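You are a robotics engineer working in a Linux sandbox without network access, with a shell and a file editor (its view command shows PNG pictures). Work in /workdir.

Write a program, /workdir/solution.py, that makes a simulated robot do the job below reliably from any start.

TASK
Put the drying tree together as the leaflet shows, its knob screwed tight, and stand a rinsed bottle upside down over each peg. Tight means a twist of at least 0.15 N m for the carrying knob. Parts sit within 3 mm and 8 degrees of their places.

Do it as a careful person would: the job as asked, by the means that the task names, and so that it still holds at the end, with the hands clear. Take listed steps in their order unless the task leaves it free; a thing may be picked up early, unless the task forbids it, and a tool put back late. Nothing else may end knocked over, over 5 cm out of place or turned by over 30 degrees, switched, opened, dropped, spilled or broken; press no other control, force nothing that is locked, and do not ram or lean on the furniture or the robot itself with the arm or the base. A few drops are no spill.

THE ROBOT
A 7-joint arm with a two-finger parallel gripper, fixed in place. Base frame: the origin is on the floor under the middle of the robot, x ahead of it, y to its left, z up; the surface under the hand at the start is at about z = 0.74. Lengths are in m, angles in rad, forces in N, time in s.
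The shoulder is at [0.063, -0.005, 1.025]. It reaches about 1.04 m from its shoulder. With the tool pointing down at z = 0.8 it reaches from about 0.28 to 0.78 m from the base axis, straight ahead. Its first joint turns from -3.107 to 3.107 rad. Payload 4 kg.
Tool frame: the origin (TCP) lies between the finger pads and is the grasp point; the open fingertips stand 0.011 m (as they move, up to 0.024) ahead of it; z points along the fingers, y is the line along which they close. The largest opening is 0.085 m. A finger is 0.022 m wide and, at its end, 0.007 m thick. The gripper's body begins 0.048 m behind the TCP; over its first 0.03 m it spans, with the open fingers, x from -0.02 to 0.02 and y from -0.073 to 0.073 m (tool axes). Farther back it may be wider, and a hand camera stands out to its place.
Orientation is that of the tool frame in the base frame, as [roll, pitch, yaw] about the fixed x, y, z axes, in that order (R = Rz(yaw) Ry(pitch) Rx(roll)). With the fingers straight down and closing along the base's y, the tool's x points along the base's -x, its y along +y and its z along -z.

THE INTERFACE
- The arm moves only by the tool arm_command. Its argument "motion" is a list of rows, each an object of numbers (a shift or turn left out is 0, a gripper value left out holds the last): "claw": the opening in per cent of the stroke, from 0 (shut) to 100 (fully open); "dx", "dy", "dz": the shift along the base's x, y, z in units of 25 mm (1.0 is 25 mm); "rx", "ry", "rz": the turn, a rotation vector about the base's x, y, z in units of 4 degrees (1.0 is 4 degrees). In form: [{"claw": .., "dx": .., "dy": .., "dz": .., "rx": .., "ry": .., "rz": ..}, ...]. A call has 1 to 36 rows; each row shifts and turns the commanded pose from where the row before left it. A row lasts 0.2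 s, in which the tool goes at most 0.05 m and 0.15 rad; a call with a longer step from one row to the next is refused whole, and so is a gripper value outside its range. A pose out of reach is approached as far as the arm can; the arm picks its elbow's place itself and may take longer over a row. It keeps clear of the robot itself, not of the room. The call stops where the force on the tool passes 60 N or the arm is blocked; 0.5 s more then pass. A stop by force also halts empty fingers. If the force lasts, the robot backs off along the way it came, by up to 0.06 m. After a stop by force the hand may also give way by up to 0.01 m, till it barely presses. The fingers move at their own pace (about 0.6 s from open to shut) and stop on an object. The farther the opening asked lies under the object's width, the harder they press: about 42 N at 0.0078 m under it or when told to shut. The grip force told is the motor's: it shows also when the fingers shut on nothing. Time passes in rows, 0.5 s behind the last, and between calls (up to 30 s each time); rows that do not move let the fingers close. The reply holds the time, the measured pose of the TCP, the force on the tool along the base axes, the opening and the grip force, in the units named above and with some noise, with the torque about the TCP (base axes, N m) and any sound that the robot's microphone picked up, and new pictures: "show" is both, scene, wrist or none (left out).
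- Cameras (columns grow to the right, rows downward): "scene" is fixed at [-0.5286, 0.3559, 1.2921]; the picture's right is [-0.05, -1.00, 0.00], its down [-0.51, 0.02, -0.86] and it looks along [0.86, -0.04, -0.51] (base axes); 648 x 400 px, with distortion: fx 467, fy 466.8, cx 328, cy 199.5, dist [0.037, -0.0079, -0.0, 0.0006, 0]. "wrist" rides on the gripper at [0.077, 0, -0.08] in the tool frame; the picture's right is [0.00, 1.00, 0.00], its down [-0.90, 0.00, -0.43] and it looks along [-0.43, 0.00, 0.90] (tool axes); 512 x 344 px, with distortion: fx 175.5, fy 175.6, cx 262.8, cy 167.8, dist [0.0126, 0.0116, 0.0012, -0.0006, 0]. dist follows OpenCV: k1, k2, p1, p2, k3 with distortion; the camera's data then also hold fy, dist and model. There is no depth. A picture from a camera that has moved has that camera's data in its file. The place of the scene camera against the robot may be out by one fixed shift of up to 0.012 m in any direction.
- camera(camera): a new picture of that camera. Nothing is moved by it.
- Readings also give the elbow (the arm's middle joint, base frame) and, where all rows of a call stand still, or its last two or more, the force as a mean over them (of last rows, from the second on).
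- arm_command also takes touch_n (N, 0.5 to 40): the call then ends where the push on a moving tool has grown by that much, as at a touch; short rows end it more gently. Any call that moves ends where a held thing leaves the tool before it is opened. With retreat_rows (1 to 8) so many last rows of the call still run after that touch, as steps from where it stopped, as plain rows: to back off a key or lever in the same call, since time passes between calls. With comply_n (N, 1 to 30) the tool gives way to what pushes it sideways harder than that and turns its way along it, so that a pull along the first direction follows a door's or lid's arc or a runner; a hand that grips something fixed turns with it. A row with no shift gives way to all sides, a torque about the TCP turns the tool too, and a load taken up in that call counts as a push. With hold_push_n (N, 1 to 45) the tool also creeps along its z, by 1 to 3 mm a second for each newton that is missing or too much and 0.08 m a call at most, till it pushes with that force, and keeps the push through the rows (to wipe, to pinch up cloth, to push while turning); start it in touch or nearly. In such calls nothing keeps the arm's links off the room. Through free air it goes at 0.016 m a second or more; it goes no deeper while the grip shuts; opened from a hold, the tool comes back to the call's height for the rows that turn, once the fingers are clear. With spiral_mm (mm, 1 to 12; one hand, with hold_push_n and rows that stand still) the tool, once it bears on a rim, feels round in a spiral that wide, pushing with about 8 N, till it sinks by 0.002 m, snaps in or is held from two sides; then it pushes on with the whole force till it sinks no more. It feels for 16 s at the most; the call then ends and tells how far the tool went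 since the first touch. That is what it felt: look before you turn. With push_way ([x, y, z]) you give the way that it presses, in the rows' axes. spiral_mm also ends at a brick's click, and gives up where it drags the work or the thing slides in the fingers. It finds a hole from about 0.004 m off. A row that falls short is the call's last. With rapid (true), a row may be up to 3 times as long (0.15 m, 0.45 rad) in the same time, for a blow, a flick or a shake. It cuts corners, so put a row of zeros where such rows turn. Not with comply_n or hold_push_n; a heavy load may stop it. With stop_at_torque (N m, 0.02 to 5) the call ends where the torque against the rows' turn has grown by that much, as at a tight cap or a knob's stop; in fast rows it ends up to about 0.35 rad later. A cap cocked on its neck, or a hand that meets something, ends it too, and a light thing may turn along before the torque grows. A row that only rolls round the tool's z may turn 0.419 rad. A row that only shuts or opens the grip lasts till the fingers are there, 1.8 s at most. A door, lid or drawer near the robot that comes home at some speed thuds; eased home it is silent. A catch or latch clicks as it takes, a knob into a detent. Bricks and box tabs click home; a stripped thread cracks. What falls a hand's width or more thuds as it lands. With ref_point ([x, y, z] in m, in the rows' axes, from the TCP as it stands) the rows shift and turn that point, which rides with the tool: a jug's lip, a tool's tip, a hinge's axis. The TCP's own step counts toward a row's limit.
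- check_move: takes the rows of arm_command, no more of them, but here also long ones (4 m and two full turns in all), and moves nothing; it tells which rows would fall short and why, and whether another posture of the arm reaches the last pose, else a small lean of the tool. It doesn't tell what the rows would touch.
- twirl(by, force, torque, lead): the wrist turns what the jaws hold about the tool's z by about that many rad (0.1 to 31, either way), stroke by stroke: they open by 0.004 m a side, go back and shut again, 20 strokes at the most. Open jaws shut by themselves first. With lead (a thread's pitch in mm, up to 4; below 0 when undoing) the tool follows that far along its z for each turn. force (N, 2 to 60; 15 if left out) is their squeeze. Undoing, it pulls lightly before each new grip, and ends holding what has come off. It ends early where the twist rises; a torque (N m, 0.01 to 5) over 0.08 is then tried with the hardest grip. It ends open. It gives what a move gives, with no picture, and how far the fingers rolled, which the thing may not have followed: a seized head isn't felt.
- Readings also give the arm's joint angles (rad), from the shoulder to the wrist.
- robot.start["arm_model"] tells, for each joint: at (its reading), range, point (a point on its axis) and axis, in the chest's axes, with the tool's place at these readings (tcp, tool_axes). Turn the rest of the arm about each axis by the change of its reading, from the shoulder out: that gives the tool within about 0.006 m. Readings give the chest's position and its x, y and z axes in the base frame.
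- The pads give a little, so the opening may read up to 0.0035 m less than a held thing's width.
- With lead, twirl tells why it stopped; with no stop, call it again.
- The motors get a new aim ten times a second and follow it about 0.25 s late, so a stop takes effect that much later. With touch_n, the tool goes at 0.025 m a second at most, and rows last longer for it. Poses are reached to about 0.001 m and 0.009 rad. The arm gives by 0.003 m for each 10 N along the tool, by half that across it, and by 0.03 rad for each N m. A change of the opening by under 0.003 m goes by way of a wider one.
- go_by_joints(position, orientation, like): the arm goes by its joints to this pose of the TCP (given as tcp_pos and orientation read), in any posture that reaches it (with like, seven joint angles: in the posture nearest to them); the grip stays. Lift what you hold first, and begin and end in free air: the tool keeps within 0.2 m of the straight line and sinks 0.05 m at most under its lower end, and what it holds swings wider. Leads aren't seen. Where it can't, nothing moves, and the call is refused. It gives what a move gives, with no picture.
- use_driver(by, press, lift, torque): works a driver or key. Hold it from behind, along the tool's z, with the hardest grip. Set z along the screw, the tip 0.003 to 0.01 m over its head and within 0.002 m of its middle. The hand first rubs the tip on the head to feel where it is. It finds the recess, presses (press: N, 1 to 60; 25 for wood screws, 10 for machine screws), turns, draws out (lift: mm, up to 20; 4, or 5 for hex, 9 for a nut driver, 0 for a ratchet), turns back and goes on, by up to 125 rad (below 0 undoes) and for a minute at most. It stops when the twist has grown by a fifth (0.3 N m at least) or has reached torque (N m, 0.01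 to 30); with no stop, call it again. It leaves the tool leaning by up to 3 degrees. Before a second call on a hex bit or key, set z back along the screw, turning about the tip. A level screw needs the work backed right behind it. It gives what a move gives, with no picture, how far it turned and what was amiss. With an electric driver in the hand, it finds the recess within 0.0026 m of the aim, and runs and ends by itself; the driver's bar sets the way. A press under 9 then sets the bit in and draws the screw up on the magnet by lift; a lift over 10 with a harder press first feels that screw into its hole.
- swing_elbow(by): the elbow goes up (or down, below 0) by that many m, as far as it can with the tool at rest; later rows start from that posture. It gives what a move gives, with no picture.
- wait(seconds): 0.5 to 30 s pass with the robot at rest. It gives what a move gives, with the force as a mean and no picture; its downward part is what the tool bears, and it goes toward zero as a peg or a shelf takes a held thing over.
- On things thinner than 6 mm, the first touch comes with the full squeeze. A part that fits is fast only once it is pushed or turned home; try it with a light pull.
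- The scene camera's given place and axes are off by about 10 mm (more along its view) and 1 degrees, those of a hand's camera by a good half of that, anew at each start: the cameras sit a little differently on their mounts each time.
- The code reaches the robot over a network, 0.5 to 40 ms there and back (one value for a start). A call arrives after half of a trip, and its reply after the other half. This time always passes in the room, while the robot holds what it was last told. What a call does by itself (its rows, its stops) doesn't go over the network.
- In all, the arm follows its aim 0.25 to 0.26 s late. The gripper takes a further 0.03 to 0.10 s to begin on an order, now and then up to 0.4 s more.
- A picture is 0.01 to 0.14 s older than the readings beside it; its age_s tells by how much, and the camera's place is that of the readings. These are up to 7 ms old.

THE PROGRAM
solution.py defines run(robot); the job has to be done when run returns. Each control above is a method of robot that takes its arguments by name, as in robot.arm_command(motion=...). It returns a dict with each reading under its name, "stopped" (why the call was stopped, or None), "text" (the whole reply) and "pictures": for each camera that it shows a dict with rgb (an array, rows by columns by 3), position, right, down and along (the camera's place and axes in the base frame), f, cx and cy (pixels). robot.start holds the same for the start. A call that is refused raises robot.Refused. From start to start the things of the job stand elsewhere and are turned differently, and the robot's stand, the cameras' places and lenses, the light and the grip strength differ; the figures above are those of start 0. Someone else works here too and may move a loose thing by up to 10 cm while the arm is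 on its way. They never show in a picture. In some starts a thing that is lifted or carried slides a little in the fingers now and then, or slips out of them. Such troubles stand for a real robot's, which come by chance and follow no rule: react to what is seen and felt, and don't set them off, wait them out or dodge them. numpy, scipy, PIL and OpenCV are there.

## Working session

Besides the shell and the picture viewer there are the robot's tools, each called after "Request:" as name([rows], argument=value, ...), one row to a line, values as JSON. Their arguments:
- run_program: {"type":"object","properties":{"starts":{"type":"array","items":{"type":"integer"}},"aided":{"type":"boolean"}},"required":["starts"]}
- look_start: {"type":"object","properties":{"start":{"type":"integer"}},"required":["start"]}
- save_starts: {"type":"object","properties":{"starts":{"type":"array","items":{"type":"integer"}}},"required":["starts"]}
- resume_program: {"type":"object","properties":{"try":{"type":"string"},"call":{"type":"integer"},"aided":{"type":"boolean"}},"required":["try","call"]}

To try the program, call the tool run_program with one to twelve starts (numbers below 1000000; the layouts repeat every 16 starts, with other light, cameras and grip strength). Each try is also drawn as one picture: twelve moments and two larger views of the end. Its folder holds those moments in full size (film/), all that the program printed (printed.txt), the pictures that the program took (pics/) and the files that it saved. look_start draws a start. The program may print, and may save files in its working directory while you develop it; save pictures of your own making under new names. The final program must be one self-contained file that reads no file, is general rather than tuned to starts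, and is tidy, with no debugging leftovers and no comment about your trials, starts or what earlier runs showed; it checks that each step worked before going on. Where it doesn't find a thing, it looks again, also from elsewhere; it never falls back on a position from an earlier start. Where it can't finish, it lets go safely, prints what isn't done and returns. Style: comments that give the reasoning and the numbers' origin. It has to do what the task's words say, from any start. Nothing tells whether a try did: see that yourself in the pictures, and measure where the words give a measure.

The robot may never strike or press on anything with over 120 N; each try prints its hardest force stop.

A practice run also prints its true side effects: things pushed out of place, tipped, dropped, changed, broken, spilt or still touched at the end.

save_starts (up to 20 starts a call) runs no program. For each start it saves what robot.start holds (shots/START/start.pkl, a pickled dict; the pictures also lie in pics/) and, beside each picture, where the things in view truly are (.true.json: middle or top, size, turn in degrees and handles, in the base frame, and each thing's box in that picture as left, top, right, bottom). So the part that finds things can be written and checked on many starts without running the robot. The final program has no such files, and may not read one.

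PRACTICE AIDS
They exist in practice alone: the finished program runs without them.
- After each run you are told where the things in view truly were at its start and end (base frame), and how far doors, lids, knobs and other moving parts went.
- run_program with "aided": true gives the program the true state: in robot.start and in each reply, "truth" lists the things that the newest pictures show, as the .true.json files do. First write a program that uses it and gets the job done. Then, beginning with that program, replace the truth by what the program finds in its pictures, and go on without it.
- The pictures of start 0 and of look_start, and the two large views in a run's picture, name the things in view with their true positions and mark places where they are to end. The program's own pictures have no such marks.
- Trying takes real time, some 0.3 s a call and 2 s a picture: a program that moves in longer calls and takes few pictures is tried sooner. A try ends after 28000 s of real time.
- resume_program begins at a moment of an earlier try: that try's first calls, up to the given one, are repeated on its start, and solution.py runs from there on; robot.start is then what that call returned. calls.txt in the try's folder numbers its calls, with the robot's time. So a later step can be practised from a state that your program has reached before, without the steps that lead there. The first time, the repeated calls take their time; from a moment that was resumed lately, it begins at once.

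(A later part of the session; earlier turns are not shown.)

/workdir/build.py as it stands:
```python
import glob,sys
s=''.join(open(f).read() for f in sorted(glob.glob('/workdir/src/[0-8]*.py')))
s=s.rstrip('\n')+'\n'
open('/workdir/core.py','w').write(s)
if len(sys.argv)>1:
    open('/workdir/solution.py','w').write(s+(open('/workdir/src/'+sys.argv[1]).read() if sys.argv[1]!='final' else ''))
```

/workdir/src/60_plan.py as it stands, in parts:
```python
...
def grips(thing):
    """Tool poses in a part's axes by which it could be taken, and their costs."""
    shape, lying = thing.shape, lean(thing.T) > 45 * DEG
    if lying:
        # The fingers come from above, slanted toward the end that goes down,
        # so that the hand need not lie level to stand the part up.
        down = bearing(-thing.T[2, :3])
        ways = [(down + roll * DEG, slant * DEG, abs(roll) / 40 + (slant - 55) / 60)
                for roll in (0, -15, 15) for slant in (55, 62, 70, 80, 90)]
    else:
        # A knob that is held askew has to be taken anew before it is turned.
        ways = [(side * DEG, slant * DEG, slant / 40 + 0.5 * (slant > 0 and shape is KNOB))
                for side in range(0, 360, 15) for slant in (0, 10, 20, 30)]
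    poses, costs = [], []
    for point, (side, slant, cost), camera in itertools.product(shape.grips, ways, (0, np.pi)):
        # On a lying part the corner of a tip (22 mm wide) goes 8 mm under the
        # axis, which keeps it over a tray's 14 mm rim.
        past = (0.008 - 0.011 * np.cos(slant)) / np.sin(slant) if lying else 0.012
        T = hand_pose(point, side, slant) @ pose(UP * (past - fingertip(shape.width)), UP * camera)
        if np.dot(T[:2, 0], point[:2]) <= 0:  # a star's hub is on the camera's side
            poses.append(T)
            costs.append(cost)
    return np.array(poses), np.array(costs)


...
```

View /workdir/v/m1.png

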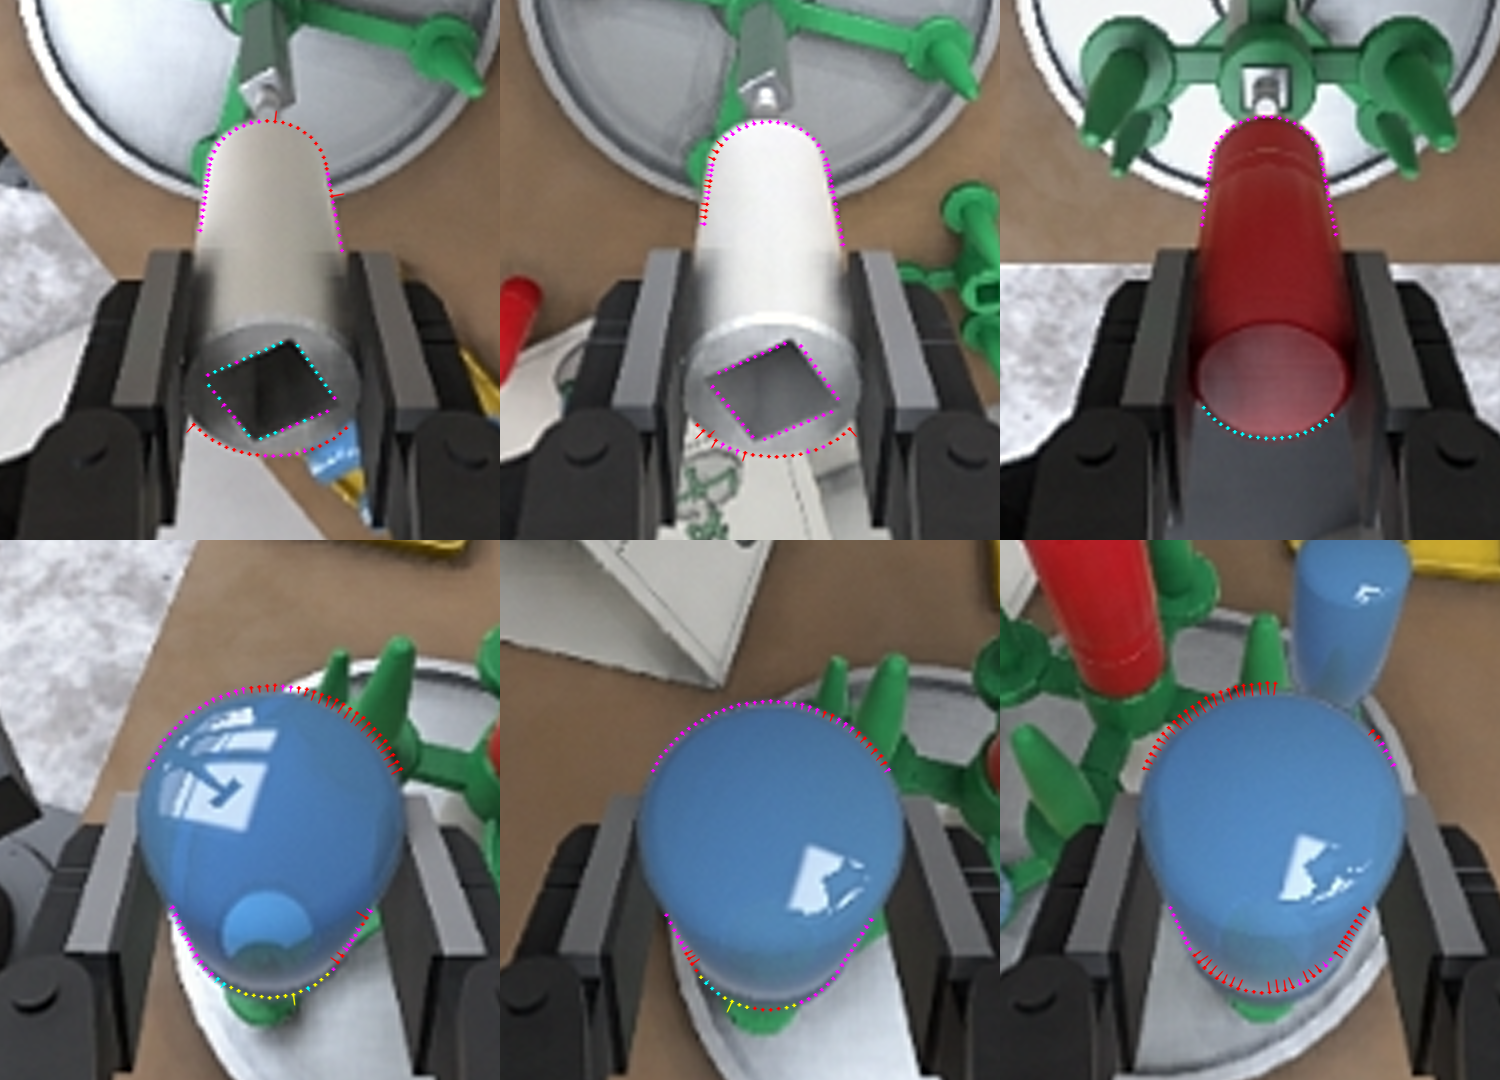

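```bash
cd /workdir && cat t2.py; cat runs/009_start0/calls.txt | sed -n '118,128p' | cut -c1-250; cat runs/009_start0/printed.txt | tail -20
```

```text
# offline planning test on the true layouts
from dv import *
import json,sys
def room_for(s):
    o=pickle.load(open(f'runs/008_start{s}/looks.pkl','rb'))
    eye=Eye(o[0]['pictures']['wrist']['rgb']); V=[View(x,eye) for x in o]
    return Room(V),o
for s in (0,2,5,9,13,15):
    t0=time.time(); room,o=room_for(s)
    print(s,'back %.1f'%(bearing(room.back)/DEG),'front %.3f depth %.3f'%(room.front,room.planes[1][1]-room.front),np.round(room.ends,3),len(room.rods),'%.1fs'%(time.time()-t0))
    W=World(Chain(o[0])); W.room=room
    W.things=truth_things(json.load(open(f'shots/{s}/pics/000_scene.true.json'))['things'])
    D=W.all(DISH)[0]; q=np.array(o[-1]['joint angles'])
    def do(thing,seats,rise):
        global q
        t0=time.time()
        try:
            G,qt=W.plan(thing,seats,rise); t1=time.time(); w=thing.shape.width
            r1=W.route(q,qt,w+.012); W.held=thing; W.hold=inverse(G)
            i,qp=W.choose(seats@G,rise,w+.012,qt); r2=W.route(qt,qp,w)
            g1=W.gaps(W.columns((seats[i]@G)[None],rise,0)[0][0],w+.012).min(); W.held=None
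            g0=W.gaps(W.columns((thing.T@G)[None],.08,0)[0][0],w+.012).min()
            print('  ',thing.shape.name[:8],'slant %.0f camz %.2f'%(180-lean(G)/DEG,G[2,0]),'gaps %.0f %.0f'%(g0*1e3,g1*1e3),qt,qp,'via',[round(abs(r[1]-r[0]).max()+abs(r[3]-r[2]).max(),2) for r in (r1,r2)],'%.1f %.1fs'%(t1-t0,time.time()-t1))
            thing.T=seats[i]; thing.mounted=True; q=qp; return i
        except Trouble as e: W.held=None; print('  ',thing.shape.name,e)
    for sh,h in STACK:
        do(W.all(sh)[0],np.array([D.T@pose(UP*h,UP*a*DEG) for a in range(0,360,90 if sh.turns else 30)]),STUD_TOP-h+HEADROOM)
    for sh in (LARGE_STAR,SMALL_STAR):
        for g in sh.grips:
            do(W.all(BOTTLE,False)[0],np.array([W.all(sh)[0].T@pose((g[0],g[1],DISC_TOP),UP*a*DEG) for a in range(0,360,15)]),PEG_TOP-DISC_TOP+HEADROOM)
118 233.1 s arm_command
119 235.2 s arm_command
120 236.1 s arm_command
121 236.9 s arm_command
122 239.0 s go_by_joints
123 240.1 s go_by_joints
124 241.1 s go_by_joints
125 241.8 s arm_command
126 244.4 s arm_command
127 311.9 s twirl
128 372.8 s twirl
[197] Trying again: the bottle caught 56 mm over its seat
[202] Trying again: the bottle does not show in the fingers as it should
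[208] Trying again: the bottle does not show in the fingers as it should
[215] Trying again: the bottle does not show in the fingers as it should
[222] Trying again: the bottle caught 56 mm over its seat
[228] Trying again: the bottle does not show in the fingers as it should
Traceback (most recent call last):
  File "solution.py", line 1376, in run
    job.hang_bottles(job.world.all(shape)[0])
    ~~~~~~~~~~~~~~~~^^^^^^^^^^^^^^^^^^^^^^^^^
  File "solution.py", line 1365, in hang_bottles
    self.mount(BOTTLE, lambda: upright(star.T @ peg), PEG_TOP - DISC_TOP)
    ~~~~~~~~~~^^^^^^^^^^^^^^^^^^^^^^^^^^^^^^^^^^^^^^^^^^^^^^^^^^^^^^^^^^^
  File "solution.py", line 1325, in mount
    raise Trouble(f"a {shape.name} could not be put on")
<run_path>.Trouble: a bottle could not be put on
```

```bash
cd /workdir && python3 - <<'E'
import re
p='src/60_plan.py'; s=open(p).read()
s=s.replace("""            poses.append(T)
            costs.append(cost)""","""            poses.append(T)
            # From behind a bottle the camera sees little of how it sits.
            costs.append(cost + 1.5 * (lying and T[2, 0] > 0))""")
open(p,'w').write(s)
E
python3 build.py && python3 t2.py | grep -v -e large -e spacer -e small -e carry | cut -c1-170
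```

```text
0 back 45.5 front 0.304 depth 0.490 [-0.95  0.5 ] 92 0.9s
   bottle slant 80 camz -0.98 gaps 11 25 [ 1.61  1.02  0.    0.8  -0.13  1.43  2.33] [ 0.16  0.94  0.    1.65 -1.17  1.6  -0.51] via [np.float64(0.1), np.float64(0.35)] 0
   bottle slant 70 camz -0.94 gaps 10 28 [ 1.48  1.03  0.    0.84 -0.23  1.54  2.46] [1.59 1.   0.   1.24 0.95 1.74 0.75] via [np.float64(0.35), np.float64(0.35)] 0.2 1.7
   bottle slant 55 camz -0.82 gaps 11 25 [ 1.35  1.15  0.    0.7  -0.33  1.81  2.57] [1.71 0.69 0.   1.62 0.7  1.55 0.62] via [np.float64(0.2), np.float64(0.2)] 0.4 2.1s
   bottle slant 55 camz -0.82 gaps 17 28 [ 1.27  1.05  0.    0.91 -0.28  1.72  2.68] [ 0.28  0.7   0.    1.61 -0.63  1.61 -0.56] via [np.float64(0.2), np.float64(0.45)] 0
   bottle slant 55 camz -0.82 gaps 11 67 [ 0.61  0.89  0.    1.29  0.19  1.55 -2.87] [ 0.19  0.27  0.    1.97 -1.03  1.26 -0.97] via [np.float64(0.1), np.float64(0.25)] 0
   bottle no way to grip the bottle
   bottle slant 55 camz -0.82 gaps 11 34 [ 0.52  0.93  0.    1.18  0.24  1.6  -2.78] [1.66 0.48 0.   1.63 0.88 1.51 0.94] via [np.float64(0.2), np.float64(0.3)] 0.2 2.3s
   bottle slant 55 camz -0.82 gaps 11 17 [ 0.43  0.99  0.    1.04  0.29  1.65 -2.69] [1.72 0.22 0.   2.04 1.   1.3  0.92] via [np.float64(0.25), np.float64(0.25)] 0.3 2.8
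2 back 0.2 front 0.260 depth 0.477 [-1.03  0.44] 96 0.6s
   bottle slant 70 camz -0.94 gaps 12 28 [ 0.81  1.02  0.    0.85 -0.24  1.53  2.43] [-0.71  0.73  0.    1.93 -0.65  1.6  -0.3 ] via [np.float64(0.1), np.float64(0.55)] 0
   bottle slant 62 camz -0.88 gaps 11 29 [ 0.69  1.02  0.    0.91 -0.28  1.61  2.55] [-0.72  0.59  0.    2.04 -1.03  1.31 -0.5 ] via [np.float64(0.55), np.float64(0.45)] 
   bottle slant 55 camz -0.82 gaps 11 28 [ 0.59  1.03  0.    0.96 -0.3   1.69  2.65] [0.83 0.77 0.   1.45 0.7  1.63 0.67] via [np.float64(0.35), np.float64(0.25)] 0.2 1.7
   bottle slant 55 camz -0.82 gaps 17 68 [ 0.5   0.96  0.    1.12 -0.25  1.62  2.75] [1.14 0.58 0.   1.86 0.66 1.48 0.5 ] via [np.float64(0.2), np.float64(0.25)] 0.2 0.6s
   bottle slant 55 camz -0.82 gaps 10 28 [-0.17  0.79  0.    1.51  0.27  1.41 -2.78] [1.05 0.32 0.   1.9  0.72 1.61 0.7 ] via [np.float64(0.45), np.float64(0.2)] 0.2 2.5s
   bottle slant 62 camz -0.88 gaps 11 62 [-0.3   0.76  0.    1.49  0.28  1.32 -2.66] [-0.69  0.4   0.    1.91 -0.83  1.62 -0.67] via [np.float64(0.2), np.float64(0.25)] 0
   bottle no way to grip the bottle
   bottle slant 62 camz -0.88 gaps 10 30 [-0.38  0.83  0.    1.33  0.31  1.38 -2.57] [1.04 0.5  0.   1.72 0.81 1.69 0.71] via [np.float64(0.2), np.float64(0.45)] 0.2 2.4s
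5 back -0.4 front 0.259 depth 0.476 [-1.16  0.54] 110 0.6s
   bottle slant 55 camz -0.82 gaps 13 28 [ 0.59  1.05  0.    0.93 -0.41  1.63  2.45] [-0.79  0.65  0.    1.72 -0.82  1.43 -0.67] via [np.float64(0.1), np.float64(0.5)] 0.
   bottle slant 62 camz -0.88 gaps 17 29 [ 0.64  1.    0.    1.   -0.19  1.66  2.29] [0.74 0.72 0.   1.72 0.88 1.5  0.6 ] via [np.float64(0.3), np.float64(0.25)] 0.2 1.1s
   bottle slant 55 camz -0.82 gaps 17 55 [ 0.53  0.97  0.    1.12 -0.21  1.67  2.4 ] [0.92 0.51 0.   2.   0.69 1.41 0.48] via [np.float64(0.1), np.float64(0.25)] 0.2 0.4s
   bottle slant 55 camz -0.82 gaps 17 42 [ 0.34  0.81  0.    1.46 -0.29  1.43  2.75] [-0.88  0.6   0.    1.82 -0.57  1.55 -0.45] via [np.float64(0.2), np.float64(0.45)] 0
   bottle slant 62 camz -0.88 gaps 11 66 [-0.35  0.78  0.    1.45  0.18  1.38 -2.84] [0.91 0.33 0.   2.02 0.94 1.5  0.71] via [np.float64(0.2), np.float64(0.45)] 0.2 2.4s
   bottle slant 62 camz -0.88 gaps 11 26 [-0.44  0.83  0.    1.34  0.22  1.42 -2.75] [-1.03  0.22  0.    2.19 -0.91  1.49 -0.64] via [np.float64(0.25), np.float64(0.1)] 0
   bottle slant 62 camz -0.88 gaps 11 30 [-0.53  0.89  0.    1.2   0.26  1.48 -2.65] [-0.99  0.34  0.    2.01 -0.93  1.51 -0.71] via [np.float64(0.1), np.float64(0.25)] 0
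   bottle no way to grip the bottle
9 back 45.1 front 0.305 depth 0.484 [-0.79  0.59] 84 0.6s
   bottle slant 70 camz -0.94 gaps 12 28 [ 1.39  1.02  0.    0.86 -0.19  1.56  2.58] [1.67 0.74 0.   1.92 0.89 1.52 0.4 ] via [np.float64(0.1), np.float64(0.1)] 0.2 0.6s
   bottle slant 70 camz -0.94 gaps 16 34 [1.42 1.06 0.   0.8  0.   1.71 2.48] [-0.25  0.71  0.    1.98 -0.95  1.47 -0.38] via [np.float64(0.0), np.float64(0.45)] 0.2 2.2s
   bottle slant 62 camz -0.88 gaps 17 29 [ 1.3   1.08  0.    0.81 -0.03  1.8   2.58] [ 0.06  0.83  0.    1.46 -0.9   1.57 -0.73] via [np.float64(0.45), np.float64(0.6)] 0
   bottle slant 55 camz -0.82 gaps 17 28 [ 1.09  1.03  0.    0.95 -0.17  1.75  2.87] [1.42 0.7  0.   1.61 0.89 1.4  0.78] via [np.float64(0.35), np.float64(0.25)] 0.2 1.2
   bottle slant 55 camz -0.82 gaps 12 28 [ 0.44  0.97  0.    1.1   0.26  1.63 -2.73] [-0.03  0.26  0.    1.98 -0.91  1.41 -0.86] via [np.float64(0.35), np.float64(0.2)] 0
   bottle slant 55 camz -0.82 gaps 10 30 [ 0.36  1.04  0.    0.94  0.31  1.69 -2.64] [-0.03  0.39  0.    1.79 -0.91  1.45 -0.91] via [np.float64(0.1), np.float64(0.25)] 0
   bottle slant 55 camz -0.82 gaps 10 9 [ 0.28  1.14  0.    0.71  0.35  1.79 -2.53] [1.21 0.73 0.   1.16 0.74 1.87 0.89] via [np.float64(0.1), np.float64(0.2)] 0.7 1.7s
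   bottle slant 70 camz -0.94 gaps 16 29 [ 0.14  1.03  0.    0.83  0.24  1.54 -2.41] [1.61 0.46 0.   2.   1.13 1.48 0.66] via [np.float64(0.1), np.float64(0.3)] 0.2 2.4s
13 back 1.6 front 0.237 depth 0.504 [-1.17  0.55] 120 0.6s
   bottle slant 55 camz -0.82 gaps 11 28 [ 0.64  1.    0.    1.03 -0.35  1.62  2.57] [-0.83  0.66  0.    1.68 -0.77  1.48 -0.65] via [np.float64(0.1), np.float64(0.35)] 0
   bottle slant 55 camz -0.82 gaps 17 28 [ 0.65  1.03  0.    0.99 -0.19  1.75  2.43] [0.72 0.59 0.   1.85 0.85 1.37 0.64] via [np.float64(0.3), np.float64(0.25)] 0.2 1.3s
   bottle slant 55 camz -0.82 gaps 17 42 [ 0.58  0.95  0.    1.18 -0.14  1.66  2.52] [0.82 0.54 0.   1.95 0.6  1.48 0.43] via [np.float64(0.1), np.float64(0.25)] 0.2 0.4s
   bottle slant 55 camz -0.82 gaps 17 42 [ 0.49  0.89  0.    1.32 -0.08  1.59  2.6 ] [-0.92  0.62  0.    1.78 -0.52  1.59 -0.42] via [np.float64(0.1), np.float64(0.45)] 0
   bottle slant 55 camz -0.82 gaps 10 9 [-0.38  0.86  0.    1.35  0.21  1.51 -2.84] [0.46 0.57 0.   1.48 0.68 1.79 0.75] via [np.float64(0.2), np.float64(0.1)] 0.5 1.6s
   bottle slant 62 camz -0.88 gaps 11 67 [-0.5   0.82  0.    1.37  0.23  1.4  -2.73] [0.83 0.39 0.   1.92 0.84 1.61 0.67] via [np.float64(0.25), np.float64(0.4)] 0.2 2.9s
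   bottle slant 55 camz -0.82 gaps 11 28 [-0.56  0.97  0.    1.09  0.31  1.61 -2.65] [-1.04  0.17  0.    2.11 -0.8   1.51 -0.73] via [np.float64(0.3), np.float64(0.25)] 0
   bottle slant 62 camz -0.88 gaps 17 30 [-0.67  0.96  0.    1.04  0.3   1.53 -2.54] [-1.04  0.37  0.    1.96 -0.87  1.57 -0.68] via [np.float64(0.0), np.float64(0.25)] 0
15 back -0.3 front 0.256 depth 0.489 [-0.92  0.64] 102 0.6s
   bottle slant 62 camz -0.88 gaps 17 29 [ 0.54  0.99  0.    1.01 -0.03  1.69  2.57] [-0.93  0.91  0.    1.28 -0.73  1.79 -0.67] via [np.float64(0.1), np.float64(0.55)] 0
   bottle slant 62 camz -0.88 gaps 17 27 [0.46 0.93 0.   1.15 0.02 1.61 2.65] [0.44 0.76 0.   1.63 0.79 1.59 0.58] via [np.float64(0.3), np.float64(0.25)] 0.2 1.4s
   bottle slant 55 camz -0.82 gaps 17 28 [0.34 0.98 0.   1.12 0.03 1.71 2.75] [0.52 0.5  0.   2.03 0.68 1.4  0.45] via [np.float64(0.1), np.float64(0.1)] 0.2 0.4s
   bottle slant 55 camz -0.82 gaps 17 56 [0.24 0.94 0.   1.19 0.09 1.66 2.83] [-1.21  0.64  0.    1.73 -0.64  1.55 -0.53] via [np.float64(0.1), np.float64(0.45)] 0.2 2.5s
   bottle slant 55 camz -0.82 gaps 11 46 [-0.53  0.95  0.    1.15  0.29  1.59 -2.69] [-1.23  0.27  0.    1.97 -0.8   1.53 -0.76] via [np.float64(0.25), np.float64(0.2)] 0
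   bottle slant 55 camz -0.82 gaps 11 30 [-0.61  1.03  0.    0.97  0.34  1.66 -2.59] [-1.07  0.5   0.    1.59 -0.74  1.7  -0.79] via [np.float64(0.2), np.float64(0.25)] 0
   bottle slant 55 camz -0.82 gaps 11 28 [-0.68  1.13  0.    0.73  0.38  1.77 -2.48] [0.22 0.59 0.   1.43 0.71 1.78 0.8 ] via [np.float64(0.1), np.float64(0.45)] 0.4 2.4s
   bottle slant 70 camz -0.94 gaps 16 62 [-0.83  1.05  0.    0.79  0.25  1.54 -2.35] [0.6  0.46 0.   1.99 0.95 1.61 0.58] via [np.float64(0.2), np.float64(0.6)] 0.2 2.9s
```

```bash
cd /workdir && grep -n -B3 -A4 REFUSED runs/009_start0/log.txt | cut -c1-420; grep -h "fall short\|would" runs/00[2-8]*/printed.txt | sort | uniq -c | sort -rn | head -5 | cut -c1-300
```

```text
239-PUT slant 55 camz 0.82
240-  180 542s go_by    d [-12.   -6.4  61.7] z181.5 F [-0.6, 0.0, 0.0] w38.4 
241-  181 546s go_by    d [-141.8  150.4   73.6] z255.1 F [0.5, -0.9, -0.5] w38.0 
242:   REFUSED go_by_joints go_by_joints was refused: it found no way there; nothing moved [1.7058991267723533, 0.49380251846717954, 0.0, 1.614088466415199, 0.7008549701073441, 1.757571504127889, -2.511560184425979]
243-PRINT Trying again: go_by_joints was refused: it found no way there; nothing moved
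244-PUT slant 55 camz 0.82
245-  182 549s go_by    d [-89.8  31.2  79.9] z335.0 F [0.3, 0.8, -0.4] w38.0 
246-  183 554s go_by    d [-71.2  50.6 -62. ] z273.0 F [0.2, 0.7, 0.1] w38.0 
      1 {'stopped': None, 'text': 'would fall short: row 3 (row 3: joint 4 at its end (1 is at the shoulder); short by 0.148 m and 0.0 rad; no clear posture reaches the last pose from here)', 'would fall short': 'row 3 (row 3: joint 4 at its end (1 is at the shoulder); short by 0.148 m and 0.0 rad; 
```

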